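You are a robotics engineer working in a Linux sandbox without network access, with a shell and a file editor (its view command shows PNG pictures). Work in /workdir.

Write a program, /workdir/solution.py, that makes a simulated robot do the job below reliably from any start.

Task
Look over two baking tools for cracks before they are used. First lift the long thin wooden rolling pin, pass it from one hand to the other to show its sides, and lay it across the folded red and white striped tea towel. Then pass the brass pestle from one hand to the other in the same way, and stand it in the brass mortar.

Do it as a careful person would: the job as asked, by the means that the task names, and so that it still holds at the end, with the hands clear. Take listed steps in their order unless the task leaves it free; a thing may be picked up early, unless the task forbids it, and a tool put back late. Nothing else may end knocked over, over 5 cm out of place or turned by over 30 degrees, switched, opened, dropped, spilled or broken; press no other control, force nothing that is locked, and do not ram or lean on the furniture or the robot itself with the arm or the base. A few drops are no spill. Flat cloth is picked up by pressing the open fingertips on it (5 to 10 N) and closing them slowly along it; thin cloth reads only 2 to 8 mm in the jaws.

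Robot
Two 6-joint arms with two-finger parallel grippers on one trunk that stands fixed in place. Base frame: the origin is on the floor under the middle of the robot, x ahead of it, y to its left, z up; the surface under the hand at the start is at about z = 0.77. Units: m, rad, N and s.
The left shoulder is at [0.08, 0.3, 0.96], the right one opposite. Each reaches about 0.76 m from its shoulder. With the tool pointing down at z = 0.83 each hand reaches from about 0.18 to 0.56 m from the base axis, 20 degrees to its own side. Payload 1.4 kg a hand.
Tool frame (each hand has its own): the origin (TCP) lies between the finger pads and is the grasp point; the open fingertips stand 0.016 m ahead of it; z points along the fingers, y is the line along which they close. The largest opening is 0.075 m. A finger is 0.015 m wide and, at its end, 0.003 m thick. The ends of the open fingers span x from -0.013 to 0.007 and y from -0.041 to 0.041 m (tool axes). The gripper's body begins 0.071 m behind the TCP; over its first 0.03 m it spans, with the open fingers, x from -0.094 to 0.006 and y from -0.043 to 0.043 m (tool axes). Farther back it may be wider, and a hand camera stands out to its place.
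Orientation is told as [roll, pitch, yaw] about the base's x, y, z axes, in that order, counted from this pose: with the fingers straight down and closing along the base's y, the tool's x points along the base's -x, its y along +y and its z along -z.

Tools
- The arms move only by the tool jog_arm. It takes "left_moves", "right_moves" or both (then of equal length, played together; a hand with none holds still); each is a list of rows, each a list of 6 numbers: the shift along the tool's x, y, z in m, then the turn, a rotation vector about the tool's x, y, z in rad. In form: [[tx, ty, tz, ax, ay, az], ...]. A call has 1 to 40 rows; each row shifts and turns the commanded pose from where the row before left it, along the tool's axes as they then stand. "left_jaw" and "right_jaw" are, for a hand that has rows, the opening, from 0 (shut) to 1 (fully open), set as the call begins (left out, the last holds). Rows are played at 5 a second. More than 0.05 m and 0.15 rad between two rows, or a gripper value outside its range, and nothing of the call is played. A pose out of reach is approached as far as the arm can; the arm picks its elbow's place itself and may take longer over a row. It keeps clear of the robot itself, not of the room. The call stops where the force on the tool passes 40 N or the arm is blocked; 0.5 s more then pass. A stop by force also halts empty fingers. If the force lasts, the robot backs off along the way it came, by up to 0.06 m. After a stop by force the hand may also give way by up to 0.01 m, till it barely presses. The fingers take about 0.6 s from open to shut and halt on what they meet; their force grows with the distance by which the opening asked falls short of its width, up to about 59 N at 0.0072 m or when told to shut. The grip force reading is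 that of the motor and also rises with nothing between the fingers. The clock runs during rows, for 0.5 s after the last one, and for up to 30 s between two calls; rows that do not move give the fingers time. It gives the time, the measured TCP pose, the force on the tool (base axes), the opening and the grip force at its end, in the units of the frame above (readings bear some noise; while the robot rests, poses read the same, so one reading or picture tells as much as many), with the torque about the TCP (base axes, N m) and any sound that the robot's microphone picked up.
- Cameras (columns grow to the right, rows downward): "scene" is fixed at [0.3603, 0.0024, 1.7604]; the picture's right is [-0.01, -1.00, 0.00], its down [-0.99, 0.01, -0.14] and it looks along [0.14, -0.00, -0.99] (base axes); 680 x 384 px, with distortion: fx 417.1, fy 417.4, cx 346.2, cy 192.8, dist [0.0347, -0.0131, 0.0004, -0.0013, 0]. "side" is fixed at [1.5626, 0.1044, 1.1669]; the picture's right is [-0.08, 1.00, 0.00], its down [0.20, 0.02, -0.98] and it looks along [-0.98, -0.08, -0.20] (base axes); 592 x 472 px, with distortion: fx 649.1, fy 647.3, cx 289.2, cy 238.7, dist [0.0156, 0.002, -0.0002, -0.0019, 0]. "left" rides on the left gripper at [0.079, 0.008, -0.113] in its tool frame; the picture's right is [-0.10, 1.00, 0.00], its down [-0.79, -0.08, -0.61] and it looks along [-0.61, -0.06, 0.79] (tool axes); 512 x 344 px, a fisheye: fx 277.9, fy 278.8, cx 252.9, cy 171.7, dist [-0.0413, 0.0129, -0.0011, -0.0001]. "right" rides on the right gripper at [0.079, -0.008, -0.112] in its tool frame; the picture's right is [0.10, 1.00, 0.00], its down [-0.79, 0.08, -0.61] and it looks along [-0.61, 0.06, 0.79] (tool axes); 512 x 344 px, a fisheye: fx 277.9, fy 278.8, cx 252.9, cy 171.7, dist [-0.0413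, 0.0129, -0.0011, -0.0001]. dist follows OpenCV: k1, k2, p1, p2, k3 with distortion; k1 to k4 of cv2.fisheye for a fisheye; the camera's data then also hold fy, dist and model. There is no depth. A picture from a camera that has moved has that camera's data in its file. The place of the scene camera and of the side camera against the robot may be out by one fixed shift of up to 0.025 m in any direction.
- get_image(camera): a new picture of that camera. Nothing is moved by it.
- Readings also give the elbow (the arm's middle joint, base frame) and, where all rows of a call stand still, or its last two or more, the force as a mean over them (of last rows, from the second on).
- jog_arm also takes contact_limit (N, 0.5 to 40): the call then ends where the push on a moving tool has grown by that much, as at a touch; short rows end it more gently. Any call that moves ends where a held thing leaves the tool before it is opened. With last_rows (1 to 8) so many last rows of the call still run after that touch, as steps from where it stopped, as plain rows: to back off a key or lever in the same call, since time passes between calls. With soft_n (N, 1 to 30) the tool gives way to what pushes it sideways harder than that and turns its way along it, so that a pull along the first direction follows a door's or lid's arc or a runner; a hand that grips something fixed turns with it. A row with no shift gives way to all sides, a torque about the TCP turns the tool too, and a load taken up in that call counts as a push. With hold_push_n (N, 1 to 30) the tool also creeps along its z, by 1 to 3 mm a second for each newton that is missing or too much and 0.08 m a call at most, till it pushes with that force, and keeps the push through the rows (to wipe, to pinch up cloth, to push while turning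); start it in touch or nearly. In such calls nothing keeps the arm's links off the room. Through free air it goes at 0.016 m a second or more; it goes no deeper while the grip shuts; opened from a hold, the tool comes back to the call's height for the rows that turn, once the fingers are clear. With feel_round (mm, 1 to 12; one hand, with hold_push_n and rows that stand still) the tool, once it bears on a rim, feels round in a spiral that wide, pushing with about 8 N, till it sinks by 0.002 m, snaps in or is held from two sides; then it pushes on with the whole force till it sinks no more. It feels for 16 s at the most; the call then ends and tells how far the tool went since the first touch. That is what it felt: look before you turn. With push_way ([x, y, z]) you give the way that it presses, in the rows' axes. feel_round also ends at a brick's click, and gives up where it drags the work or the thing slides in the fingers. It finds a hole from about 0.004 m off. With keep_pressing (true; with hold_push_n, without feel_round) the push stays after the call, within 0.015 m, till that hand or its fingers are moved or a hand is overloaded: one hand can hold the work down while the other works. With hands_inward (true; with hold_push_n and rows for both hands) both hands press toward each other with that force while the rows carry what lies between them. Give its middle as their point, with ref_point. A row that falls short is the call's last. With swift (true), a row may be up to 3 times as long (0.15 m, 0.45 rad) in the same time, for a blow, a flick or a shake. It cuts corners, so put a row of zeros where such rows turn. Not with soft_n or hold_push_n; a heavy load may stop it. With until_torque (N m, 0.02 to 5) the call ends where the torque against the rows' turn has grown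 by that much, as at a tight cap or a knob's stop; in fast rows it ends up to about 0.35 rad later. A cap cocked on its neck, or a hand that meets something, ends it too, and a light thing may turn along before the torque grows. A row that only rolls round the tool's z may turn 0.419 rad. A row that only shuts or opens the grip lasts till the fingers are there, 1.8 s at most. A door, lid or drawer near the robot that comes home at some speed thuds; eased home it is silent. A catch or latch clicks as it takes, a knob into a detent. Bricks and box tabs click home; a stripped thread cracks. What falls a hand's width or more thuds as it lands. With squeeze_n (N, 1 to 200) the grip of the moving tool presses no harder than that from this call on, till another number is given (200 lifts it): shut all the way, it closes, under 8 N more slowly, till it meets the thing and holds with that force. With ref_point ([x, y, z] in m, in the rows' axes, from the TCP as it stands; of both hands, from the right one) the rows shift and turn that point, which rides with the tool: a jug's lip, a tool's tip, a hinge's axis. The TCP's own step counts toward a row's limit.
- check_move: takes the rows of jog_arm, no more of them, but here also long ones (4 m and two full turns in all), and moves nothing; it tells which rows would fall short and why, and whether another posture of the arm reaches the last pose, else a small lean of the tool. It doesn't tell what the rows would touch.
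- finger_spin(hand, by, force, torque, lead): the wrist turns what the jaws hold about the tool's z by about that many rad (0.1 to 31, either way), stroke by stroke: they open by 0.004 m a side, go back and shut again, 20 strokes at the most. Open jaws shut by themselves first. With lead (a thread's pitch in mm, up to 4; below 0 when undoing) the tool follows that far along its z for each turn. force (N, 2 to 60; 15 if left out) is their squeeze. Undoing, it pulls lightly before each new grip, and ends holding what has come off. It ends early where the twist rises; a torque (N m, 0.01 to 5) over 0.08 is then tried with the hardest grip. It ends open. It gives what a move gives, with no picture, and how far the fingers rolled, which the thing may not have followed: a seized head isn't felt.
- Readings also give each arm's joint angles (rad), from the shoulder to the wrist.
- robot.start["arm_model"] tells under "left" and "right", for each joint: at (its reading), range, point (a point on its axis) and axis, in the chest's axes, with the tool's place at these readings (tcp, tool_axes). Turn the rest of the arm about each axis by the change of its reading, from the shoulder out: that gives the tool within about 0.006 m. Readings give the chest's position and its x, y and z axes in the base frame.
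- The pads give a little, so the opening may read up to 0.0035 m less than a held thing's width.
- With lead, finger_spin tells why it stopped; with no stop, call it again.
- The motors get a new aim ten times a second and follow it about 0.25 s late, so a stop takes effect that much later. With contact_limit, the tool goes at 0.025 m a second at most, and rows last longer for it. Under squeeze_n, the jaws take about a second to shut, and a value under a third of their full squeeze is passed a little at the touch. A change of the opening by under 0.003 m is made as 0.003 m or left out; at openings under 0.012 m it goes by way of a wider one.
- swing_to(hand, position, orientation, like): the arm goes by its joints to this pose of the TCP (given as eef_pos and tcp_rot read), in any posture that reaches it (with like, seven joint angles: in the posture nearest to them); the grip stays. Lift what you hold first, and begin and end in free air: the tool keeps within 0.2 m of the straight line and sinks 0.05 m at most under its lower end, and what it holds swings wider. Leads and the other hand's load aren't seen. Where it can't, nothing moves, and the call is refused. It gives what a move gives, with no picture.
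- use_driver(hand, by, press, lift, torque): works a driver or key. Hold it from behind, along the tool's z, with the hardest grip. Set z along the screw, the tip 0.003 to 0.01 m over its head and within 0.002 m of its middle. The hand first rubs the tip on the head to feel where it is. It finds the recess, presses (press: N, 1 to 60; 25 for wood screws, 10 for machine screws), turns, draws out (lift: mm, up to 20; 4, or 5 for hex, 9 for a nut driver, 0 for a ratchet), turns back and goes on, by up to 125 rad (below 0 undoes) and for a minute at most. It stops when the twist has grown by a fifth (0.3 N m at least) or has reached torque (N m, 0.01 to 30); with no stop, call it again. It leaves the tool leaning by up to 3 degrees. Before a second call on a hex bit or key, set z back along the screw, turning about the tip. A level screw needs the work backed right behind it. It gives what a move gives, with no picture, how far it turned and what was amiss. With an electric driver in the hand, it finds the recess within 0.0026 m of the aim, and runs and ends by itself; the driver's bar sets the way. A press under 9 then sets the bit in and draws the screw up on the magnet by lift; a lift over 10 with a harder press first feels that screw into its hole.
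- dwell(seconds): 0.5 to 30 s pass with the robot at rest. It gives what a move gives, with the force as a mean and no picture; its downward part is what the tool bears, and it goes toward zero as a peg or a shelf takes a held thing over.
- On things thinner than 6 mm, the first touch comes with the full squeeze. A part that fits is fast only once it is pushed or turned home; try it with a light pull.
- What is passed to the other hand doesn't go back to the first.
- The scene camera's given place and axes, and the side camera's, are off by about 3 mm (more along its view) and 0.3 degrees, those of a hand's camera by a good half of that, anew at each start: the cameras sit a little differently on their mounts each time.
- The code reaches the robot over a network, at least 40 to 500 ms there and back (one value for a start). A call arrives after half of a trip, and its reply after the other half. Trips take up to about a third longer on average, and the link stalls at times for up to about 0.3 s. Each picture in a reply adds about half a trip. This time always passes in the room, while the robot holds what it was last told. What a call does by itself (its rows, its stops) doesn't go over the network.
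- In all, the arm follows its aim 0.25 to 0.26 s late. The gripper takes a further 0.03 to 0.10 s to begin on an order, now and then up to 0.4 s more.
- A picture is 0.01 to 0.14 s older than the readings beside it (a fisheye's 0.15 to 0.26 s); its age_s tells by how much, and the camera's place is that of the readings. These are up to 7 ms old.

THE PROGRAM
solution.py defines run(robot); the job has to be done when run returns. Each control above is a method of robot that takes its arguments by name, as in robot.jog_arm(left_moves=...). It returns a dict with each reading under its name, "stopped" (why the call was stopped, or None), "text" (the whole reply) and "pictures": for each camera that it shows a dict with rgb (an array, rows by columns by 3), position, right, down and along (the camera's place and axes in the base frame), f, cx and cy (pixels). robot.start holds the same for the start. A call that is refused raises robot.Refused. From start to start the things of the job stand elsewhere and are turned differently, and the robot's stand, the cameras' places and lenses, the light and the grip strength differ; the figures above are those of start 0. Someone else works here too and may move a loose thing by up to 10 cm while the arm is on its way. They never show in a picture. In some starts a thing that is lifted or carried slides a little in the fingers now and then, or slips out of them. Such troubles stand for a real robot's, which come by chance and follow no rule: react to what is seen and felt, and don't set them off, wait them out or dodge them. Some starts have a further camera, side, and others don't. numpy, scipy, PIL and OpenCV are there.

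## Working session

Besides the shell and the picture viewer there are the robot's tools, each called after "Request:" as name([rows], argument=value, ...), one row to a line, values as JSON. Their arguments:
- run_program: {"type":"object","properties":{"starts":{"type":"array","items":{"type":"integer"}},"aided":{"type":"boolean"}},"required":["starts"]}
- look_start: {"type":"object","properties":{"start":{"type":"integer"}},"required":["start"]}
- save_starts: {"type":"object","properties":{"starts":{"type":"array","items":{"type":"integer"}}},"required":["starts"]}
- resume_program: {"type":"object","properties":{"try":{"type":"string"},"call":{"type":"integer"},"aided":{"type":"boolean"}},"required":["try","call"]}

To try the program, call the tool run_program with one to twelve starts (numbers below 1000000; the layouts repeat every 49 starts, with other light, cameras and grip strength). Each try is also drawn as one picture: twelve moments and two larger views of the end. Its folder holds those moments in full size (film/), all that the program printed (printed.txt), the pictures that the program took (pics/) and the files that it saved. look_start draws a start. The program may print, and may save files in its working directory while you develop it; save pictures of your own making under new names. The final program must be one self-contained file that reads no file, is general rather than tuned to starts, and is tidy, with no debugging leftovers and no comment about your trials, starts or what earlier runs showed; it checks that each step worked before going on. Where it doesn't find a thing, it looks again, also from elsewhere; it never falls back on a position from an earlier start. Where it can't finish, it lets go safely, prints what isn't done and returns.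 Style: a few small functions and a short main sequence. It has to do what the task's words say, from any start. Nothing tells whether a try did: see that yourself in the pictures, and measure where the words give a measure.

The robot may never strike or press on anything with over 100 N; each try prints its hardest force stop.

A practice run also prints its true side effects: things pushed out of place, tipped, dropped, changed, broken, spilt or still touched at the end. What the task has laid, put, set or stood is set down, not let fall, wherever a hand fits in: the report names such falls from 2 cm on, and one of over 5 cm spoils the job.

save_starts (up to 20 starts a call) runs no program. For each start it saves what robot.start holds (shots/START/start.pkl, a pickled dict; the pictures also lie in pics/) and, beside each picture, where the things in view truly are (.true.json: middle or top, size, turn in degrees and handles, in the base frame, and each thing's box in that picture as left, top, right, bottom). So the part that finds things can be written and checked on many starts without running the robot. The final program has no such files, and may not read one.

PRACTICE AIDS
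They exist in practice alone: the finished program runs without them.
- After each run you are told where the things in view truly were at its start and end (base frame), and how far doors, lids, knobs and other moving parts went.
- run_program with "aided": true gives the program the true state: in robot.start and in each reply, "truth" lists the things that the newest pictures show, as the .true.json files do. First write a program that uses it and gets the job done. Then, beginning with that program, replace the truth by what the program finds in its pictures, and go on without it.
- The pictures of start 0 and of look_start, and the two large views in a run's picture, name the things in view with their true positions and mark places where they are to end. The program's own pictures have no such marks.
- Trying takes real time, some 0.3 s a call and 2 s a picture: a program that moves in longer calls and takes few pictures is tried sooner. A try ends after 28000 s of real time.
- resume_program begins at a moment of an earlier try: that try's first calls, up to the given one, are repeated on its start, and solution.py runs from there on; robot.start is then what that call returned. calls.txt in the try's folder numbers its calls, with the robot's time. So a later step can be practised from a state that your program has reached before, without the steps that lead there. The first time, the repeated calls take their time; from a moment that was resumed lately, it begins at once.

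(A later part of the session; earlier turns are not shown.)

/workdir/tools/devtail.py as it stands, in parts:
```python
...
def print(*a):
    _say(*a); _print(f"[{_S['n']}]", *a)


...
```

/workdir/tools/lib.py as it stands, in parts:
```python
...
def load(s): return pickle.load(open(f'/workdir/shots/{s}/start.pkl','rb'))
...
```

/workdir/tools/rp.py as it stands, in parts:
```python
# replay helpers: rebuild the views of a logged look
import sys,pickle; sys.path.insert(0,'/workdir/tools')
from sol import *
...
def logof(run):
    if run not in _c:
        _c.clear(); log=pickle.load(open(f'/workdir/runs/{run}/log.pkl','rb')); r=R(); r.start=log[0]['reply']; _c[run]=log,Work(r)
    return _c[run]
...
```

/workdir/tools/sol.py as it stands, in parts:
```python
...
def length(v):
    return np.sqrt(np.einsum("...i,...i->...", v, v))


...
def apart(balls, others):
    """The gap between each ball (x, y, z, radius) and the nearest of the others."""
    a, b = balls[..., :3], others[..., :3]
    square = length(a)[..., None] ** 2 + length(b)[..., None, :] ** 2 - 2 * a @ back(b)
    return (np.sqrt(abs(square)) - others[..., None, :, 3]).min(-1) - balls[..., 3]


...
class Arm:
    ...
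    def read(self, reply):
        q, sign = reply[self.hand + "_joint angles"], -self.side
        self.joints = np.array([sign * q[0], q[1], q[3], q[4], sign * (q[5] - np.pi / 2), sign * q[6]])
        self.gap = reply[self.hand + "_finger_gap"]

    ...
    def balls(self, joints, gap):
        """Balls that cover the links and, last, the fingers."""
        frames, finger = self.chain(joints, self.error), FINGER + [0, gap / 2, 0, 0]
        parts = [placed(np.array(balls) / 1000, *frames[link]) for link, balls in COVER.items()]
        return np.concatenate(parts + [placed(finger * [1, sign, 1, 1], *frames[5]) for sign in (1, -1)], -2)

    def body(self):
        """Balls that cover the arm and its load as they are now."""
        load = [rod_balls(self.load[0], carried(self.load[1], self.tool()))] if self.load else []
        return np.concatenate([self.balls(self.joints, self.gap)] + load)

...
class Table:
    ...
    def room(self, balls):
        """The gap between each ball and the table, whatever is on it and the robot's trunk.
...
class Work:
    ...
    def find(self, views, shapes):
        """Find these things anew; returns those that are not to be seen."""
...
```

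Request:
run_program(starts=[6,37,101,152,203,254,305,356], aided=true)

```text
start 6: the program ran to its end; ended at 205 s after 94 calls; force stops 0; side effects: none; picture: runs/013_start6/film.png
truly, at the start (base frame, m): thin rolling pin middle [0.538, -0.052, 0.781], turned 122.0 degrees; folded tea towel middle [0.467, -0.264, 0.778], turned -114.0 degrees; brass pestle middle [0.7, 0.063, 0.784], turned 45.0 degrees; brass mortar middle [0.776, -0.041, 0.808], turned 45.0 degrees; side stand middle [4.015, 1.568, 0.36], turned -45.0 degrees; paste bowl middle [0.566, -0.495, 0.795], turned 45.0 degrees; sponge middle [0.269, -0.552, 0.786]; red pepper middle [0.403, -0.607, 0.789], turned 50.0 degrees; bean pot middle [0.721, -0.396, 0.8], turned 45.0 degrees; red pepper middle [0.437, -0.64, 0.789], turned 47.0 degrees; red pepper middle [0.349, -0.66, 0.789], turned 44.0 degrees; enamel tray middle [0.41, -0.668, 0.78], turned 45.0 degrees; red pepper middle [0.47, -0.675, 0.789], turned 47.0 degrees; red pepper middle [0.385, -0.693, 0.789], turned 44.0 degrees; tea spoon middle [0.735, -0.538, 0.772], turned 45.0 degrees; small steel bowl middle [0.82, -0.297, 0.79], turned 45.0 degrees
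truly, at the end (base frame, m): thin rolling pin middle [0.467, -0.252, 0.797], turned 150.0 degrees; folded tea towel middle [0.467, -0.264, 0.778], turned -114.0 degrees; brass pestle middle [0.751, -0.047, 0.865], turned -47.0 degrees; brass mortar middle [0.776, -0.041, 0.808], turned 45.0 degrees; side stand middle [4.015, 1.568, 0.36], turned -45.0 degrees; sponge middle [0.269, -0.552, 0.786]; red pepper middle [0.403, -0.607, 0.789], turned 50.0 degrees; red pepper middle [0.349, -0.66, 0.789], turned 44.0 degrees; red pepper middle [0.437, -0.64, 0.789], turned 47.0 degrees; paste bowl middle [0.566, -0.495, 0.795], turned 45.0 degrees; enamel tray middle [0.41, -0.668, 0.78], turned 45.0 degrees; red pepper middle [0.385, -0.693, 0.789], turned 44.0 degrees; red pepper middle [0.47, -0.675, 0.789], turned 47.0 degrees; red pepper middle [0.419, -0.727, 0.789], turned 39.0 degrees
calls 94 time 204.1 cpu 42

start 37: the program ran to its end; ended at 306 s after 138 calls; force stops 0; side effects: none; picture: runs/013_start37/film.png
truly, at the start (base frame, m): thin rolling pin middle [0.52, 0.019, 0.781], turned -136.0 degrees; folded tea towel middle [0.455, -0.318, 0.778], turned -53.0 degrees; brass pestle middle [0.7, -0.007, 0.784], turned 45.0 degrees; brass mortar middle [0.677, -0.136, 0.808], turned -118.0 degrees; side stand middle [4.015, 1.498, 0.36], turned -45.0 degrees; paste bowl middle [0.566, -0.566, 0.795], turned 45.0 degrees; sponge middle [0.269, -0.622, 0.786]; bean pot middle [0.721, -0.467, 0.8], turned 45.0 degrees; red pepper middle [0.403, -0.677, 0.789], turned 50.0 degrees; red pepper middle [0.437, -0.711, 0.789], turned 47.0 degrees; small steel bowl middle [0.82, -0.368, 0.79], turned 45.0 degrees; red pepper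 middle [0.349, -0.731, 0.789], turned 44.0 degrees; enamel tray middle [0.41, -0.738, 0.78], turned 45.0 degrees
truly, at the end (base frame, m): thin rolling pin middle [0.449, -0.311, 0.797], turned 137.0 degrees; folded tea towel middle [0.455, -0.318, 0.778], turned -53.0 degrees; brass pestle middle [0.7, -0.007, 0.784], turned 45.0 degrees; brass mortar middle [0.677, -0.136, 0.808], turned -118.0 degrees; side stand middle [4.015, 1.498, 0.36], turned -45.0 degrees; sponge middle [0.269, -0.622, 0.786]; red pepper middle [0.403, -0.677, 0.789], turned 50.0 degrees; paste bowl middle [0.566, -0.566, 0.795], turned 45.0 degrees; red pepper middle [0.349, -0.731, 0.789], turned 44.0 degrees; red pepper middle [0.437, -0.711, 0.789], turned 47.0 degrees; enamel tray middle [0.41, -0.738, 0.78], turned 45.0 degrees; red pepper middle [0.385, -0.764, 0.789], turned 44.0 degrees; red pepper middle [0.47, -0.746, 0.789], turned 47.0 degrees
[53] Trouble: the pestle is no longer to be seen
[61] Trouble: the pestle is no longer to be seen
[69] Trouble: the pestle is no longer to be seen
[77] Trouble: the pestle is no longer to be seen
[85] Trouble: the pestle is no longer to be seen
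[93] Trouble: the pestle is no longer to be seen
[101] Trouble: the pestle is no longer to be seen
[109] Trouble: the pestle is no longer to be seen
[117] Trouble: the pestle is no longer to be seen
[125] Trouble: the pestle is no longer to be seen
[133] Trouble: the pestle is no longer to be seen
[138] Not done: the pestle has not been passed over and put in its place.
calls 138 time 305.3 cpu 101

start 101: the program ran to its end; ended at 247 s after 104 calls; force stops 0; side effects: none; picture: runs/013_start101/film.png
truly, at the start (base frame, m): thin rolling pin middle [0.536, 0.03, 0.781], turned 45.0 degrees; folded tea towel middle [0.543, -0.157, 0.778], turned -130.0 degrees; brass pestle middle [0.701, 0.063, 0.784], turned 45.0 degrees; brass mortar middle [0.732, -0.117, 0.808], turned 63.0 degrees; side stand middle [4.015, 1.568, 0.36], turned -45.0 degrees; paste bowl middle [0.566, -0.495, 0.795], turned 45.0 degrees; sponge middle [0.269, -0.552, 0.786]; red pepper middle [0.403, -0.607, 0.789], turned 50.0 degrees; bean pot middle [0.721, -0.396, 0.8], turned 45.0 degrees; red pepper middle [0.437, -0.64, 0.789], turned 47.0 degrees; red pepper middle [0.349, -0.66, 0.789], turned 44.0 degrees; enamel tray middle [0.41, -0.668, 0.78], turned 45.0 degrees; red pepper middle [0.47, -0.675, 0.789], turned 47.0 degrees; red pepper middle [0.385, -0.693, 0.789], turned 44.0 degrees; tea spoon middle [0.735, -0.538, 0.772], turned 45.0 degrees; small steel bowl middle [0.82, -0.297, 0.79], turned 45.0 degrees
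truly, at the end (base frame, m): thin rolling pin middle [0.544, -0.157, 0.797], turned 133.0 degrees; folded tea towel middle [0.543, -0.157, 0.778], turned -130.0 degrees; brass pestle middle [0.731, -0.113, 0.865], turned -96.0 degrees; brass mortar middle [0.732, -0.117, 0.808], turned 63.0 degrees; side stand middle [4.015, 1.568, 0.36], turned -45.0 degrees; sponge middle [0.269, -0.552, 0.786]; red pepper middle [0.403, -0.607, 0.789], turned 50.0 degrees; red pepper middle [0.349, -0.66, 0.789], turned 44.0 degrees; red pepper middle [0.437, -0.64, 0.789], turned 47.0 degrees; paste bowl middle [0.566, -0.495, 0.795], turned 45.0 degrees; enamel tray middle [0.41, -0.668, 0.78], turned 45.0 degrees; red pepper middle [0.385, -0.693, 0.789], turned 44.0 degrees; red pepper middle [0.47, -0.675, 0.789], turned 47.0 degrees; red pepper middle [0.419, -0.727, 0.789], turned 39.0 degrees
calls 104 time 244.8 cpu 47

start 152: the program ran to its end; ended at 478 s after 236 calls; force stops 0; side effects: none; picture: runs/013_start152/film.png
truly, at the start (base frame, m): thin rolling pin middle [0.501, -0.006, 0.781], turned 45.0 degrees; folded tea towel middle [0.508, -0.219, 0.778], turned 105.0 degrees; brass pestle middle [0.665, 0.028, 0.784], turned 45.0 degrees; brass mortar middle [0.714, -0.165, 0.808], turned 134.0 degrees; side stand middle [3.98, 1.533, 0.36], turned -45.0 degrees; paste bowl middle [0.53, -0.53, 0.795], turned 45.0 degrees; bean pot middle [0.686, -0.431, 0.8], turned 45.0 degrees; sponge middle [0.233, -0.587, 0.786]; red pepper middle [0.368, -0.642, 0.789], turned 50.0 degrees; red pepper middle [0.402, -0.676, 0.789], turned 47.0 degrees; small steel bowl middle [0.785, -0.332, 0.79], turned 45.0 degrees; red pepper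 middle [0.314, -0.696, 0.789], turned 44.0 degrees; enamel tray middle [0.375, -0.703, 0.78], turned 45.0 degrees; red pepper middle [0.435, -0.711, 0.789], turned 47.0 degrees; tea spoon middle [0.7, -0.573, 0.772], turned 45.0 degrees; red pepper middle [0.349, -0.728, 0.789], turned 44.0 degrees
truly, at the end (base frame, m): thin rolling pin middle [0.476, -0.139, 0.796], turned 131.0 degrees; folded tea towel middle [0.508, -0.219, 0.778], turned 105.0 degrees; brass pestle middle [0.665, 0.028, 0.784], turned 45.0 degrees; brass mortar middle [0.714, -0.165, 0.808], turned 134.0 degrees; side stand middle [3.98, 1.533, 0.36], turned -45.0 degrees; sponge middle [0.233, -0.587, 0.786]; red pepper middle [0.368, -0.642, 0.789], turned 50.0 degrees; paste bowl middle [0.53, -0.53, 0.795], turned 45.0 degrees; red pepper middle [0.402, -0.676, 0.789], turned 47.0 degrees; red pepper middle [0.314, -0.696, 0.789], turned 44.0 degrees; enamel tray middle [0.375, -0.703, 0.78], turned 45.0 degrees; red pepper middle [0.349, -0.728, 0.789], turned 44.0 degrees; red pepper middle [0.435, -0.711, 0.789], turned 47.0 degrees; red pepper middle [0.383, -0.762, 0.789], turned 39.0 degrees; bean pot middle [0.686, -0.431, 0.8], turned 45.0 degrees
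[39] Trouble: the right hand is held up
[58] Trouble: the right hand is held up
[74] Trouble: the tea towel is not to be seen
[90] Trouble: the tea towel is not to be seen
[106] Trouble: the tea towel is not to be seen
[122] Trouble: the tea towel is not to be seen
[138] Trouble: the tea towel is not to be seen
[154] Trouble: the tea towel is not to be seen
[170] Trouble: the tea towel is not to be seen
[186] Trouble: the tea towel is not to be seen
[202] Trouble: the tea towel is not to be seen
[218] Trouble: the tea towel is not to be seen
[236] Not done: the rolling pin has not been passed over and put in its place.
[236] Not done: the pestle has not been passed over and put in its place.
calls 236 time 476.4 cpu 82

start 203: the program ran to its end; ended at 207 s after 99 calls; force stops 0; side effects: none; picture: runs/013_start203/film.png
truly, at the start (base frame, m): thin rolling pin middle [0.399, 0.144, 0.781], turned 0.0 degrees; folded tea towel middle [0.543, -0.176, 0.778], turned 23.0 degrees; brass pestle middle [0.45, 0.24, 0.784], turned 90.0 degrees; brass mortar middle [0.577, 0.22, 0.808], turned 90.0 degrees; tea glass middle [0.59, 0.45, 0.813], turned 90.0 degrees; garlic clove middle [0.648, 0.311, 0.777], turned -150.0 degrees; garlic clove middle [0.648, 0.276, 0.777], turned -170.0 degrees; garlic clove middle [0.649, 0.242, 0.777], turned 170.0 degrees; sponge middle [0.58, -0.5, 0.786]; tea glass middle [0.57, 0.54, 0.813], turned 90.0 degrees; red pepper middle [0.714, -0.444, 0.789], turned 95.0 degrees; paste bowl middle [0.75, -0.25, 0.795], turned 90.0 degrees; juice jug middle [0.751, 0.401, 0.815], turned 150.0 degrees; red pepper middle [0.714, -0.52, 0.789], turned 89.0 degrees; red pepper middle [0.762, -0.444,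 0.789], turned 92.0 degrees; tea saucer middle [0.57, 0.66, 0.778], turned 124.0 degrees
truly, at the end (base frame, m): thin rolling pin middle [0.537, -0.177, 0.797], turned -151.0 degrees; folded tea towel middle [0.543, -0.176, 0.778], turned 23.0 degrees; brass pestle middle [0.578, 0.221, 0.865], turned -30.0 degrees; brass mortar middle [0.577, 0.22, 0.808], turned 90.0 degrees; side stand middle [1.73, 3.648, 0.36], turned 0.0 degrees; tea glass middle [0.59, 0.45, 0.813], turned 90.0 degrees; tea glass middle [0.57, 0.54, 0.813], turned 90.0 degrees; sponge middle [0.58, -0.5, 0.786]; garlic clove middle [0.648, 0.311, 0.777], turned -150.0 degrees; garlic clove middle [0.648, 0.276, 0.777], turned -170.0 degrees; tea saucer middle [0.57, 0.66, 0.778], turned 124.0 degrees; garlic clove middle [0.649, 0.242, 0.777], turned 170.0 degrees
calls 99 time 205.8 cpu 46

start 254: the program ran to its end; ended at 213 s after 92 calls; force stops 0; side effects: none; picture: runs/013_start254/film.png
truly, at the start (base frame, m): thin rolling pin middle [0.492, 0.017, 0.781], turned 43.0 degrees; folded tea towel middle [0.549, -0.19, 0.778], turned -49.0 degrees; brass pestle middle [0.665, 0.028, 0.784], turned 45.0 degrees; brass mortar middle [0.741, -0.076, 0.808], turned 45.0 degrees; side stand middle [3.98, 1.533, 0.36], turned -45.0 degrees; paste bowl middle [0.53, -0.53, 0.795], turned 45.0 degrees; bean pot middle [0.686, -0.431, 0.8], turned 45.0 degrees; sponge middle [0.233, -0.587, 0.786]; red pepper middle [0.368, -0.642, 0.789], turned 50.0 degrees; red pepper middle [0.402, -0.676, 0.789], turned 47.0 degrees; small steel bowl middle [0.785, -0.332, 0.79], turned 45.0 degrees; enamel tray middle [0.375, -0.703, 0.78], turned 45.0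 degrees; tea spoon middle [0.7, -0.573, 0.772], turned 45.0 degrees; red pepper middle [0.435, -0.711, 0.789], turned 47.0 degrees; red pepper middle [0.349, -0.728, 0.789], turned 44.0 degrees
truly, at the end (base frame, m): thin rolling pin middle [0.539, -0.177, 0.797], turned -52.0 degrees; folded tea towel middle [0.549, -0.19, 0.778], turned -49.0 degrees; brass pestle middle [0.739, -0.077, 0.865], turned -40.0 degrees; brass mortar middle [0.741, -0.076, 0.808], turned 45.0 degrees; side stand middle [3.98, 1.533, 0.36], turned -45.0 degrees; sponge middle [0.233, -0.587, 0.786]; red pepper middle [0.368, -0.642, 0.789], turned 50.0 degrees; paste bowl middle [0.53, -0.53, 0.795], turned 45.0 degrees; red pepper middle [0.402, -0.676, 0.789], turned 47.0 degrees; red pepper middle [0.314, -0.696, 0.789], turned 44.0 degrees; enamel tray middle [0.375, -0.703, 0.78], turned 45.0 degrees; red pepper middle [0.349, -0.728, 0.789], turned 44.0 degrees; red pepper middle [0.435, -0.711, 0.789], turned 47.0 degrees; red pepper middle [0.383, -0.762, 0.789], turned 39.0 degrees; bean pot middle [0.686, -0.431, 0.8], turned 45.0 degrees
calls 92 time 211.6 cpu 42

start 305: the program ran to its end; ended at 377 s after 167 calls; force stops 0; side effects: none; picture: runs/013_start305/film.png
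truly, at the start (base frame, m): thin rolling pin middle [0.477, 0.059, 0.781], turned 41.0 degrees; folded tea towel middle [0.474, -0.281, 0.778], turned 165.0 degrees; brass pestle middle [0.665, 0.028, 0.784], turned 45.0 degrees; brass mortar middle [0.741, -0.076, 0.808], turned 45.0 degrees; side stand middle [3.98, 1.533, 0.36], turned -45.0 degrees; paste bowl middle [0.53, -0.53, 0.795], turned 45.0 degrees; bean pot middle [0.686, -0.431, 0.8], turned 45.0 degrees; sponge middle [0.233, -0.587, 0.786]; red pepper middle [0.368, -0.642, 0.789], turned 50.0 degrees; red pepper middle [0.402, -0.676, 0.789], turned 47.0 degrees; small steel bowl middle [0.785, -0.332, 0.79], turned 45.0 degrees; red pepper middle [0.314, -0.696, 0.789], turned 44.0 degrees; enamel tray middle [0.375, -0.703, 0.78], turned 45.0 degrees; red pepper middle [0.435, -0.711, 0.789], turned 47.0 degrees; tea spoon middle [0.7, -0.573, 0.772], turned 45.0 degrees; red pepper middle [0.349, -0.728, 0.789], turned 44.0 degrees
truly, at the end (base frame, m): thin rolling pin middle [0.477, -0.291, 0.797], turned -16.0 degrees; folded tea towel middle [0.467, -0.307, 0.778], turned 159.0 degrees; brass pestle middle [0.736, -0.075, 0.865], turned 32.0 degrees; brass mortar middle [0.741, -0.076, 0.808], turned 45.0 degrees; side stand middle [3.98, 1.533, 0.36], turned -45.0 degrees; sponge middle [0.233, -0.587, 0.786]; red pepper middle [0.368, -0.642, 0.789], turned 50.0 degrees; paste bowl middle [0.53, -0.53, 0.795], turned 45.0 degrees; red pepper middle [0.402, -0.676, 0.789], turned 47.0 degrees; red pepper middle [0.314, -0.696, 0.789], turned 44.0 degrees; enamel tray middle [0.375, -0.703, 0.78], turned 45.0 degrees; red pepper middle [0.349, -0.728, 0.789], turned 44.0 degrees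; red pepper middle [0.435, -0.711, 0.789], turned 47.0 degrees; red pepper middle [0.383, -0.762, 0.789], turned 39.0 degrees; bean pot middle [0.686, -0.431, 0.8], turned 45.0 degrees
truly, parts that move: coffee mill crank turns from 0 (shut) to 360 (open) degrees: -0 at the start, -0 to -0 on the way, -0 at the end
[17] Trouble: the hands cannot meet at the rolling pin
[22] Trouble: the place is out of the left hand's reach
[26] Trouble: the hands cannot meet at the rolling pin
[88] Trouble: the place is out of the left hand's reach
[97] Trouble: the place is out of the left hand's reach
[116] Trouble: the pestle slipped out of the left hand
calls 167 time 375.9 cpu 88

start 356: the program ran to its end; ended at 222 s after 95 calls; force stops 0; side effects: none; picture: runs/013_start356/film.png
truly, at the start (base frame, m): thin rolling pin middle [0.483, -0.142, 0.781], turned 123.0 degrees; folded tea towel middle [0.697, 0.017, 0.778], turned -96.0 degrees; brass pestle middle [0.432, 0.135, 0.784], turned 135.0 degrees; brass mortar middle [0.536, 0.21, 0.808], turned 135.0 degrees; tea glass middle [0.382, 0.382, 0.813], turned 135.0 degrees; garlic clove middle [0.521, 0.324, 0.777], turned -105.0 degrees; tea glass middle [0.304, 0.431, 0.813], turned 135.0 degrees; garlic clove middle [0.546, 0.3, 0.777], turned -125.0 degrees; garlic clove middle [0.571, 0.276, 0.777], turned -145.0 degrees; juice jug middle [0.53, 0.461, 0.815], turned -165.0 degrees; pomegranate half middle [0.438, 0.566, 0.792], turned 135.0 degrees; tea saucer middle [0.219, 0.516, 0.778], turned 169.0 degrees; ground coffee pot middle [0.693, 0.382, 0.795], turned -45.0 degrees; pomegranate half middle [0.368, 0.615, 0.792], turned 135.0 degrees; pomegranate half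 middle [0.509, 0.622, 0.792], turned 135.0 degrees; pomegranate half middle [0.435, 0.668, 0.792], turned 135.0 degrees
truly, at the end (base frame, m): thin rolling pin middle [0.684, 0.007, 0.797], turned 177.0 degrees; folded tea towel middle [0.697, 0.017, 0.778], turned -97.0 degrees; brass pestle middle [0.531, 0.21, 0.865], turned 62.0 degrees; brass mortar middle [0.536, 0.21, 0.808], turned 135.0 degrees; tea glass middle [0.304, 0.431, 0.813], turned 135.0 degrees; tea glass middle [0.382, 0.382, 0.813], turned 135.0 degrees; tea saucer middle [0.219, 0.516, 0.778], turned 169.0 degrees; pomegranate half middle [0.438, 0.566, 0.792], turned 135.0 degrees; pomegranate half middle [0.368, 0.615, 0.792], turned 135.0 degrees; juice jug middle [0.53, 0.461, 0.815], turned -165.0 degrees; garlic clove middle [0.521, 0.324, 0.777], turned -105.0 degrees; coffee cup middle [0.118, 0.591, 0.796], turned -165.0 degrees; garlic clove middle [0.546, 0.3, 0.777], turned -125.0 degrees; walnut middle [0.247, 0.686, 0.785], turned -150.0 degrees; pomegranate half middle [0.435, 0.668, 0.792], turned 135.0 degrees; pomegranate half middle [0.509, 0.622, 0.792], turned 135.0 degrees
calls 95 time 219.7 cpu 45
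```

```bash
cd /workdir; grep -v "plan_route" runs/013_start37/dev.txt | cut -c1-200 | awk -F'[][]' '$2+0>=48 && $2+0<=62'; echo; grep -v "plan_route\|register" runs/013_start152/dev.txt | cut -c1-220 | awk -F'[][]' '$2+0<=75'
```

```text
[ 48 107.1] register none
[ 49 107.1] register [-3.2 -0.7  0.7][0.2 0.  0. ]
[ 50 107.1] find mor[ 689 -154  807] err[ 0.2 -0.3 -0.5] tilt0 | tea[ 458 -330  778]h30 s0.0 err[-9.3  5.3  0.5] tilt0 | rol[ 460 -329  797]h-43 s-0.1 err[-1. -1.  0.] tilt81 | pes[713 -24 783]h-52 s-
[ 50 107.1] plan_take left 12.9
[ 50 107.1] plan_goal right 1.6 st35 ln-6.6 w1 off[0. 0. 0.]
[ 50 107.1] plan_take right inf
[ 50 107.1] plan_goal left 1.8 st35 ln-4.6 w1 off[0. 0. 0.]
[ 50 107.1] plan_take left 12.9
[ 52 114.8] register [ 1.5 -1.   2.1][-0.1 -0.  -0.3]
[ 53 114.8] fit pes m0.57
[ 53 114.8] fit pes m0.00
[ 53 114.8] fit pes m0.00
[ 53 114.8] fit pes m0.00
[ 53 114.8] find NO pestle
[ 53 114.8] Trouble: the pestle is no longer to be seen
[ 56 123.9] register none
[ 57 123.9] register [-1.4 -0.6  0. ][ 0.1 -0.1 -0. ]
[ 58 123.9] fit pes m0.82
[ 58 123.9] fit pes m0.00
[ 58 123.9] find mor[ 689 -153  807] err[ 0.2 -0.2 -0.8] tilt0 | tea[ 458 -330  778]h30 s0.0 err[-9.3  5.3  0.5] tilt0 | rol[ 460 -329  797]h-43 s-0.1 err[-1. -1. -0.] tilt81 | pes[713 -24 783]h-52 s-
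[ 58 123.9] plan_take left 12.2
[ 58 123.9] plan_goal right 1.6 st35 ln-6.5 w1 off[0. 0. 0.]
[ 58 123.9] plan_take right inf
[ 58 123.9] plan_goal left 1.7 st35 ln-4.5 w1 off[0. 0. 0.]
[ 58 123.9] plan_take left 12.2
[ 60 132.9] register [ 0.6 -0.1  0.8][-0.   0.1 -0.1]
[ 61 132.9] fit pes m0.61
[ 61 132.9] fit pes m0.00
[ 61 132.9] fit pes m0.00
[ 61 132.9] fit pes m0.00
[ 61 132.9] find NO pestle
[ 61 132.9] Trouble: the pestle is no longer to be seen

[  1   3.2] slide left miss[ 0.5 -0.6 -0.4][-0.   0.1 -0. ] F[-0.1 -0.1 -2.3]
[  3   9.1] slide right miss[ 1.1 -0.3 -1.9][-0.   0.2  0.1] F[ 0.6 -0.1 -1.9]
[  7  12.2] fit pes m0.81
[  7  12.2] fit pes m0.00
[  7  12.2] find mor[ 728 -156  808] err[ 0.   0.  -0.4] tilt0 | tea[ 515 -195  778]h15 s0.0 err[-7.  14.6  0.5] tilt0 | rol[515   5 781]h45 s-0.0 err[ 0.4  1.7 -0.4] tilt9 | pes[680  36 783]h-53 s-0.0 err[ 1.2 -1.9 -0.5
[  7  12.2] plan_take left 4.3
[  7  12.2] plan_goal right 14.2 st113 ln14.9 w1 off[ 0.  0. -0.]
[  7  12.2] plan_take right 4.0
[  7  12.2] plan_goal left 14.8 st117 ln22.3 w-1 off[0. 0. 0.]
[  7  12.2] plan_take left 4.3
[ 10  23.7] find rol[515   5 780]h45 s0.0 err[ 0.1  1.3 -1.4] tilt9
[ 10  23.7] check_place 1.1 rol[515   5 780]h45 s0.0 err[ 0.1  1.3 -1.4] tilt9
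[ 10  23.7] plan_take left 3.5
[ 11  27.1] slide left miss[0.8 0.7 0.2][ 0.3 -0.2  0.2] F[-1.1  0.1 -0.6]
[ 13  31.3] slide left miss[ 1.  -0.6  1. ][-0.2 -0.1 -0.2] F[ 0.5 -0.6  1.6]
[ 14  33.4] clasp left gap21.1 st0 ln12.9 w-1 off[ 2.1 -0.   9. ] rol[516   4 780]h45 s0.0 err[ 1.5  0.9 -1.4] tilt9
[ 15  37.0] slide left miss[ 0.5  1.2 -2. ][0.2 0.2 0.1] F[ 6.2 -4.3 -0.2]
[ 18  37.0] fit rol m0.95
[ 18  37.0] check_grip left gap21.1 st-1 ln12.9 w-1 off[ 2.1 -0.8  9.3] rol[481  18 880]h45 s-0.1 err[ 0.8  0.8 -1.2] tilt9
[ 18  37.0] plan_goal right 14.2 st114 ln16.0 w1 off[-0.  0.  0.]
[ 23  52.0] fit rol m0.91
[ 23  52.0] check_grip left gap21.1 st-3 ln13.7 w-1 off[ 2.2 -3.5  8.9] rol[ 429 -184  897]h63 s19.3 err[1.4 3.7 1. ] tilt76
[ 24  56.9] slide right miss[-1.  -2.5 -4.6][-0.6  0.5  0.1] F[6.4 0.1 0.5]
[ 25  59.4] slide right miss[-0.6 -1.6 -1.6][-0.1  0.4  0. ] F[-0.1 -1.   1.6]
[ 26  61.4] clasp right gap20.9 st112 ln15.9 w1 off[-0.2  0.  -0.7] rol[ 430 -183  895]h63 s19.5 err[3.3 4.2 0. ] tilt77
[ 28  66.2] slide left miss[ 0.  -0.4 -4. ][ 0.6 -0.1 -0.1] F[ 2.5 -3.6 -1.9]
[ 29  72.9] plan_goal right 13.9 st112 ln15.9 w1 off[-0.2  0.  -0.7]
[ 31  82.8] !!  None
[ 34  82.8] fit rol m0.93
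[ 34  82.8] check_grip right gap20.7 st119 ln16.2 w1 off[-0.2  1.9 -0.8] rol[ 517 -205  888]h103 s-0.0 err[-0.8 -1.8 -1. ] tilt89
[ 34  82.8] find tea[ 515 -195  778]h15 s0.0 err[-7.  14.6  0.5] tilt0
[ 34  82.8] check_place 0.0 tea[ 515 -195  778]h15 s0.0 err[-7.  14.6  0.5] tilt0
[ 34  82.8] plan_goal right 13.8 st119 ln16.2 w1 off[-0.2  1.9 -0.8]
[ 35  89.1] slide right miss[1.3 0.3 2.5][-0.1 -0.3 -0.1] F[3.6 1.1 0.1]
[ 36  90.2] !!  None
[ 37  91.1] !!  None
[ 38  92.0] !!  None
[ 39  92.9] !!  None
[ 39  92.9] Trouble: the right hand is held up
[ 43  97.4] find mor[ 726 -155  808] err[-1.6  0.4 -0.4] tilt0 | NO tea towel | pes[679  36 784]h-53 s-0.2 err[ 0.  -1.1 -0.3] tilt91
[ 46 103.6] find tea[ 515 -195  778]h20 s0.0 err[-7.  14.6  0.5] tilt0
[ 47 108.9] plan_goal right 13.8 st119 ln16.2 w1 off[-0.2  1.9 -0.8]
[ 52 116.0] fit rol m0.92
[ 52 116.0] check_grip right gap20.7 st119 ln16.0 w1 off[-0.1  2.2 -0.4] rol[ 515 -202  881]h108 s-0.3 err[ 0.  -2.4 -0.5] tilt86
[ 52 116.0] find tea[ 515 -195  778]h20 s0.0 err[-7.  14.6  0.5] tilt0
[ 52 116.0] check_place 0.0 tea[ 515 -195  778]h20 s0.0 err[-7.  14.6  0.5] tilt0
[ 52 116.0] plan_goal right 13.7 st119 ln16.0 w1 off[-0.1  2.2 -0.4]
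[ 54 124.0] slide right miss[-2.  -1.8 -3.1][-0.3  0.5  0.1] F[ 1.4  0.6 -3.4]
[ 55 125.9] !!  None
[ 56 126.8] !!  None
[ 57 127.7] !!  None
[ 58 128.6] !!  None
[ 58 128.6] Trouble: the right hand is held up
[ 62 133.1] find mor[ 728 -156  807] err[-0.   0.  -0.8] tilt0 | NO tea towel | pes[679  36 784]h-53 s-0.3 err[ 0.2 -1.  -0.1] tilt91
[ 65 139.6] find NO tea towel
[ 69 149.4] find NO tea towel
[ 73 158.2] find NO tea towel
[ 74 162.2] Trouble: the tea towel is not to be seen
```

View /workdir/runs/013_start152/film.png

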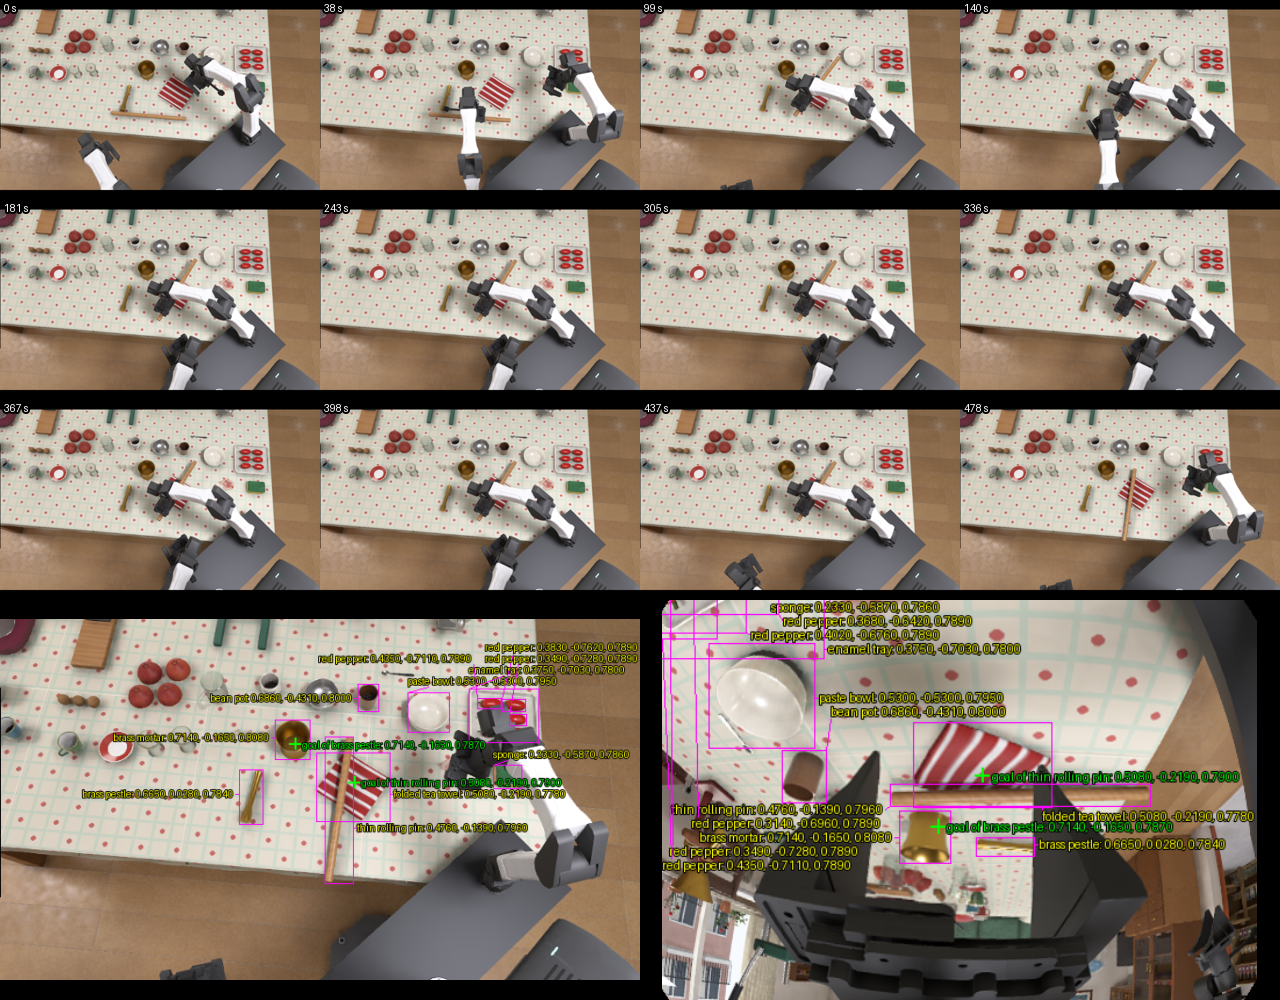

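```bash
cd /workdir && python - <<'E'
import pickle,numpy as np
log=pickle.load(open('/workdir/runs/013_start152/log.pkl','rb'))
np.set_printoptions(precision=3,suppress=True,linewidth=200)
for e in log[1:]:
    if e['n'] in (30,31,35,36,37,38,39,54,55,56):
        r=e['reply']
        print(e['n'],{k:len(v) for k,v in e['args'].items() if 'moves' in k}, r['text'].split('chest axes')[1].split('\n',1)[-1][:400]); print('   ',r['left_joint angles'],r['right_joint angles'],e['aim'], r['right_eef_pos'], r['left_eef_pos'])
E
```

```text
30 {'right_moves': 15} : [[1.0, 0.0, 0.0], [0.0, 1.0, 0.0], [0.0, 0.0, 1.0]]
    [-0.494, -0.182, 0.0, 2.03, 1.058, 1.206, -0.976] [0.435, 0.764, 0.0, 1.119, 1.187, 1.279, -1.293] [array([ 0.499, -0.189,  2.036,  1.063,  0.373,  0.977]), array([ 0.435,  0.764,  1.116,  1.188, -0.284, -1.3  ])] [0.4742, -0.1002, 0.8863] [0.298, 0.3997, 0.9689]
31 {'left_moves': 19} : [[1.0, 0.0, 0.0], [0.0, 1.0, 0.0], [0.0, 0.0, 1.0]]
    [1.098, 0.284, 0.0, 1.73, 0.431, 1.946, 0.417] [0.435, 0.766, 0.0, 1.117, 1.187, 1.279, -1.293] [array([-1.139,  0.308,  1.709,  0.412, -0.4  , -0.453]), array([ 0.435,  0.764,  1.116,  1.188, -0.284, -1.3  ])] [0.4743, -0.1001, 0.8863] [0.3097, -0.0904, 0.9562]
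35 {'right_moves': 6} : [[1.0, 0.0, 0.0], [0.0, 1.0, 0.0], [0.0, 0.0, 1.0]]
    [1.098, 0.284, 0.0, 1.728, 0.431, 1.946, 0.417] [0.408, 0.787, 0.0, 1.082, 1.225, 1.276, -1.337] [array([-1.098,  0.284,  1.73 ,  0.431, -0.375, -0.417]), array([ 0.404,  0.786,  1.082,  1.225, -0.29 , -1.343])] [0.4795, -0.1105, 0.8863] [0.3096, -0.0907, 0.9564]
36 {'right_moves': 11} : [[1.0, 0.0, 0.0], [0.0, 1.0, 0.0], [0.0, 0.0, 1.0]]
    [1.098, 0.286, 0.0, 1.728, 0.431, 1.946, 0.417] [0.414, 0.787, 0.0, 1.117, 1.19, 1.276, -1.335] [array([-1.098,  0.284,  1.73 ,  0.431, -0.375, -0.417]), array([ 0.461,  0.87 ,  1.293,  0.93 , -0.287, -1.284])] [0.4779, -0.1087, 0.8774] [0.3096, -0.0908, 0.9565]
37 {'right_moves': 5} : [[1.0, 0.0, 0.0], [0.0, 1.0, 0.0], [0.0, 0.0, 1.0]]
    [1.098, 0.286, 0.0, 1.728, 0.431, 1.946, 0.417] [0.414, 0.787, 0.0, 1.117, 1.19, 1.276, -1.335] [array([-1.098,  0.284,  1.73 ,  0.431, -0.375, -0.417]), array([ 0.422,  0.802,  1.149,  1.141, -0.295, -1.326])] [0.4778, -0.1087, 0.8773] [0.3096, -0.0909, 0.9565]
38 {'right_moves': 5} : [[1.0, 0.0, 0.0], [0.0, 1.0, 0.0], [0.0, 0.0, 1.0]]
    [1.098, 0.286, 0.0, 1.728, 0.431, 1.946, 0.417] [0.414, 0.787, 0.0, 1.117, 1.19, 1.276, -1.335] [array([-1.098,  0.284,  1.73 ,  0.431, -0.375, -0.417]), array([ 0.422,  0.802,  1.149,  1.141, -0.295, -1.326])] [0.4778, -0.1087, 0.8773] [0.3096, -0.0909, 0.9565]
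39 {'right_moves': 5} : [[1.0, 0.0, 0.0], [0.0, 1.0, 0.0], [0.0, 0.0, 1.0]]
    [1.098, 0.286, 0.0, 1.728, 0.431, 1.946, 0.417] [0.414, 0.787, 0.0, 1.117, 1.19, 1.276, -1.335] [array([-1.098,  0.284,  1.73 ,  0.431, -0.375, -0.417]), array([ 0.422,  0.802,  1.149,  1.141, -0.295, -1.326])] [0.4777, -0.1087, 0.8772] [0.3097, -0.0909, 0.9564]
54 {'right_moves': 5} : [[1.0, 0.0, 0.0], [0.0, 1.0, 0.0], [0.0, 0.0, 1.0]]
    [1.129, 0.305, 0.0, 1.747, 0.368, 1.962, 0.424] [0.405, 0.742, 0.0, 1.18, 1.215, 1.276, -1.447] [array([-1.13 ,  0.303,  1.756,  0.357, -0.387, -0.426]), array([ 0.399,  0.709,  1.177,  1.213, -0.295, -1.461])] [0.4666, -0.119, 0.8814] [0.3024, -0.1038, 0.9486]
55 {'right_moves': 12} : [[1.0, 0.0, 0.0], [0.0, 1.0, 0.0], [0.0, 0.0, 1.0]]
    [1.129, 0.305, 0.0, 1.747, 0.368, 1.962, 0.424] [0.426, 0.766, 0.0, 1.264, 1.105, 1.278, -1.419] [array([-1.13 ,  0.303,  1.756,  0.357, -0.387, -0.426]), array([ 0.466,  0.833,  1.357,  0.93 , -0.286, -1.382])] [0.4623, -0.1107, 0.8498] [0.3024, -0.1039, 0.9486]
56 {'right_moves': 5} : [[1.0, 0.0, 0.0], [0.0, 1.0, 0.0], [0.0, 0.0, 1.0]]
    [1.129, 0.305, 0.0, 1.747, 0.368, 1.962, 0.424] [0.426, 0.766, 0.0, 1.264, 1.105, 1.278, -1.419] [array([-1.13 ,  0.303,  1.756,  0.357, -0.387, -0.426]), array([ 0.437,  0.785,  1.289,  1.054, -0.293, -1.409])] [0.4622, -0.1107, 0.8498] [0.3025, -0.1042, 0.9489]
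```

```bash
cd /workdir && cat > /tmp/t.py <<'E'
import sys; sys.path.insert(0,'/workdir/tools')
from rp import *
log,w=logof('013_start152')
for e in log[1:]:
    if e['n'] in (31,36,37,55):
        r=e['reply']; print(e['n'],r['text'][r['text'].find('as far')-250:][:500]); print('   keys',list(r.keys())[-4:])
        for a,er in zip(w.arms,e['err']): a.read(r); a.error=np.zeros(9)
        L,R=w.arms; g=apart(L.balls(L.joints,L.gap),R.balls(R.joints,R.gap)); print('   gap as read',g.min()*1000,g.argmin(),'elbows',r['left_elbow'],r['right_elbow'])
        for a,er in zip(w.arms,e['err']): a.error=er
        g=apart(L.balls(L.joints,L.gap),R.balls(R.joints,R.gap)); print('   gap true',g.min()*1000,g.argmin(), 'room',w.table.room(L.body()).min()*1000,w.table.room(R.body()).min()*1000)
E
python /tmp/t.py; grep -l "as far" runs/01[0-3]*/calls.txt; grep -c '!!' runs/013*/dev.txt
```

```text
31 3]
left_force: [0.4, 4.2, 0.0]
left_ft_torque: [0.06, 0.02, -0.07]
left_finger_gap: 0.075
left_gripper_force: 0.1
left_joint angles: [1.098, 0.284, 0.0, 1.73, 0.431, 1.946, 0.417]
left_elbow: [0.103, 0.216, 1.2129]
left hand out of reach, approached as far as the arm can: row 17 (row 17: the arm would meet the other arm; short by 0.01 m and 0.017 rad)
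right_eef_pos: [0.4743, -0.1001, 0.8863]
right_tcp_rot: [0.01, -0.298, 1.737]
right_force: [-5.6, -2.1, -1.5]
right_ft_torque: [0.12, 0.0, -0.08]

   keys ["left joints allow a turn about the tool's z of", 'chest position', 'chest axes', 'truth']
   gap as read 30.94384857606553 9 elbows [0.103, 0.216, 1.2129] [0.244, -0.2151, 1.1501]
   gap true 31.48904584892622 9 room 62.056734625427346 12.261143511903777
36 force: [0.5, 0.2, 1.2]
right_ft_torque: [0.13, 0.01, 0.04]
right_finger_gap: 0.0207
right_gripper_force: 57.0
right_joint angles: [0.414, 0.787, 0.0, 1.117, 1.19, 1.276, -1.335]
right_elbow: [0.25, -0.217, 1.1459]
right hand out of reach, approached as far as the arm can: row 2 (row 2: the arm would meet the other arm; short by 0.006 m and 0.0 rad)
right joints allow a turn about the tool's z of: [0.0, -0.698]
chest position: [-0.0001, 0.0002, 0.9601]
chest axes: [[1.0, 0.0, 0.0], [0.0, 1.0, 0.0
   keys ["right joints allow a turn about the tool's z of", 'chest position', 'chest axes', 'truth']
   gap as read 34.67644569255577 9 elbows [0.103, 0.216, 1.2129] [0.25, -0.217, 1.1459]
   gap true 34.596927620502946 9 room 60.09578170406379 2.1314935805100186
37 orce: [0.1, -0.2, 1.3]
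right_ft_torque: [0.14, 0.09, 0.02]
right_finger_gap: 0.0207
right_gripper_force: 57.1
right_joint angles: [0.414, 0.787, 0.0, 1.117, 1.19, 1.276, -1.335]
right_elbow: [0.25, -0.217, 1.1459]
right hand out of reach, approached as far as the arm can: row 1 (row 1: the arm would meet the other arm; short by 0.004 m and 0.0 rad)
right joints allow a turn about the tool's z of: [0.0, -0.698]
chest position: [-0.0001, 0.0002, 0.9601]
chest axes: [[1.0, 0.0, 0.0], [0.0, 1.0, 0.0
   keys ["right joints allow a turn about the tool's z of", 'chest position', 'chest axes', 'truth']
   gap as read 34.67644569255577 9 elbows [0.103, 0.216, 1.2129] [0.25, -0.217, 1.1459]
   gap true 34.596927620502946 9 room 60.09578170406379 2.1314935805100186
55 rce: [-0.7, -1.8, 0.5]
right_ft_torque: [0.15, 0.09, 0.01]
right_finger_gap: 0.0209
right_gripper_force: 57.0
right_joint angles: [0.426, 0.766, 0.0, 1.264, 1.105, 1.278, -1.419]
right_elbow: [0.245, -0.216, 1.15]
right hand out of reach, approached as far as the arm can: row 6 (row 6: the arm would meet the other arm; short by 0.013 m and 0.0 rad)
right joints allow a turn about the tool's z of: [0.0, -0.524]
chest position: [-0.0001, 0.0002, 0.9601]
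chest axes: [[1.0, 0.0, 0.0], [0.0, 1.0, 0.0
   keys ["right joints allow a turn about the tool's z of", 'chest position', 'chest axes', 'truth']
   gap as read 28.92833298265835 9 elbows [0.1019, 0.21, 1.2121] [0.245, -0.216, 1.15]
   gap true 29.361244088131212 9 room 49.07503638686638 -4.0
runs/013_start101/dev.txt:0
runs/013_start152/dev.txt:9
runs/013_start203/dev.txt:0
runs/013_start254/dev.txt:0
runs/013_start305/dev.txt:1
runs/013_start356/dev.txt:0
runs/013_start37/dev.txt:0
runs/013_start6/dev.txt:0
```

```bash
cd /workdir && cat > /tmp/t.py <<'E'
import sys,os; sys.path.insert(0,'/workdir/tools')
from rp import *
rows=[]
for run in sorted(os.listdir('runs')):
    if run[:3]<'010' or not os.path.exists(f'runs/{run}/log.pkl'): continue
    log,w=logof(run); best=[(9,),(9,),(9,)]
    for e in log[1:]:
        if e['kind']!='jog': continue
        r=e['reply']
        for a in w.arms: a.read(r); a.error=np.zeros(9)
        L,R=w.arms; a,b=L.balls(L.joints,L.gap),R.balls(R.joints,R.gap)
        G=length(a[:,None,:3]-b[None,:,:3])-a[:,None,3]-b[None,:,3]
        link=np.arange(len(a))<10
        for k,m in enumerate((link[:,None]&link,link[:,None]^link,~link[:,None]&~link)):
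            g=np.where(m,G,9); x=(round(g.min()*1000),e['n'],tuple(map(int,np.unravel_index(g.argmin(),g.shape))))
            if g.min()*1000<best[k][0]*1 or best[k]==(9,): best[k]=x
        if 'as far' in r['text']:
            t=r['text']; print('   ',e['n'],t[t.find('as far as')+22:].split('\n')[0][:110],round(G.min()*1000),np.unravel_index(G.argmin(),G.shape))
    print(run,best)
E
python /tmp/t.py
```

```text
010_start1 [(92, 28, (8, 9)), (2, 34, (35, 9)), (17, 24, (24, 30))]
010_start21 [(162, 27, (9, 9)), (112, 26, (9, 30)), (26, 26, (19, 24))]
010_start34 [(126, 23, (9, 8)), (77, 24, (34, 9)), (17, 22, (19, 26))]
010_start4 [(122, 26, (9, 4)), (87, 28, (9, 30)), (24, 28, (30, 29))]
010_start6 [(78, 72, (9, 9)), (1, 83, (35, 9)), (13, 24, (22, 30))]
010_start7 [(121, 26, (9, 9)), (73, 26, (41, 8)), (20, 22, (24, 30))]
011_start21 [(127, 23, (9, 4)), (83, 21, (9, 30)), (13, 23, (26, 30))]
011_start34 [(59, 27, (9, 0)), (64, 114, (41, 2)), (6, 26, (34, 19))]
011_start4 [(112, 27, (9, 5)), (88, 44, (41, 9)), (13, 66, (34, 26))]
011_start6 [(123, 39, (9, 9)), (73, 39, (41, 8)), (-5, 39, (34, 19))]
011_start7 [(149, 24, (9, 8)), (93, 24, (9, 30)), (19, 26, (26, 30))]
012_start15 [(118, 133, (9, 5)), (78, 133, (35, 8)), (16, 133, (20, 23))]
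012_start19 [(27, 27, (9, 6)), (9, 84, (41, 9)), (14, 27, (34, 19))]
012_start25 [(135, 24, (9, 9)), (91, 26, (41, 9)), (21, 64, (35, 23))]
012_start27 [(144, 29, (9, 4)), (92, 47, (41, 9)), (22, 30, (26, 30))]
012_start34 [(120, 54, (9, 9)), (71, 54, (41, 8)), (2, 54, (36, 19))]
012_start6 [(134, 27, (9, 9)), (74, 71, (35, 8)), (-8, 27, (33, 19))]
013_start101 [(98, 85, (9, 9)), (19, 85, (41, 9)), (27, 77, (20, 23))]
    31  row 17 (row 17: the arm would meet the other arm; short by 0.01 m and 0.017 rad) 31 (np.int64(9), np.int64(7))
    36  row 2 (row 2: the arm would meet the other arm; short by 0.006 m and 0.0 rad) 35 (np.int64(9), np.int64(7))
    37  row 1 (row 1: the arm would meet the other arm; short by 0.004 m and 0.0 rad) 35 (np.int64(9), np.int64(7))
    38  row 1 (row 1: the arm would meet the other arm; short by 0.004 m and 0.0 rad) 35 (np.int64(9), np.int64(7))
    39  row 1 (row 1: the arm would meet the other arm; short by 0.004 m and 0.0 rad) 35 (np.int64(9), np.int64(7))
    55  row 6 (row 6: the arm would meet the other arm; short by 0.013 m and 0.0 rad) 29 (np.int64(9), np.int64(0))
    56  row 1 (row 1: the arm would meet the other arm; short by 0.004 m and 0.0 rad) 29 (np.int64(9), np.int64(0))
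    57  row 1 (row 1: the arm would meet the other arm; short by 0.004 m and 0.0 rad) 29 (np.int64(9), np.int64(0))
    58  row 1 (row 1: the arm would meet the other arm; short by 0.004 m and 0.0 rad) 29 (np.int64(9), np.int64(0))
013_start152 [(24, 49, (9, 0)), (55, 49, (41, 0)), (8, 27, (21, 19))]
013_start203 [(158, 76, (9, 5)), (104, 76, (31, 8)), (22, 72, (24, 20))]
013_start254 [(91, 35, (9, 9)), (28, 35, (41, 9)), (20, 65, (22, 20))]
013_start305 [(148, 58, (9, 9)), (100, 60, (41, 8)), (20, 60, (34, 19))]
013_start356 [(113, 75, (6, 9)), (62, 33, (9, 30)), (20, 73, (31, 35))]
013_start37 [(120, 29, (9, 5)), (100, 30, (40, 8)), (16, 30, (32, 19))]
013_start6 [(153, 70, (9, 9)), (82, 71, (35, 8)), (-3, 28, (32, 19))]
```

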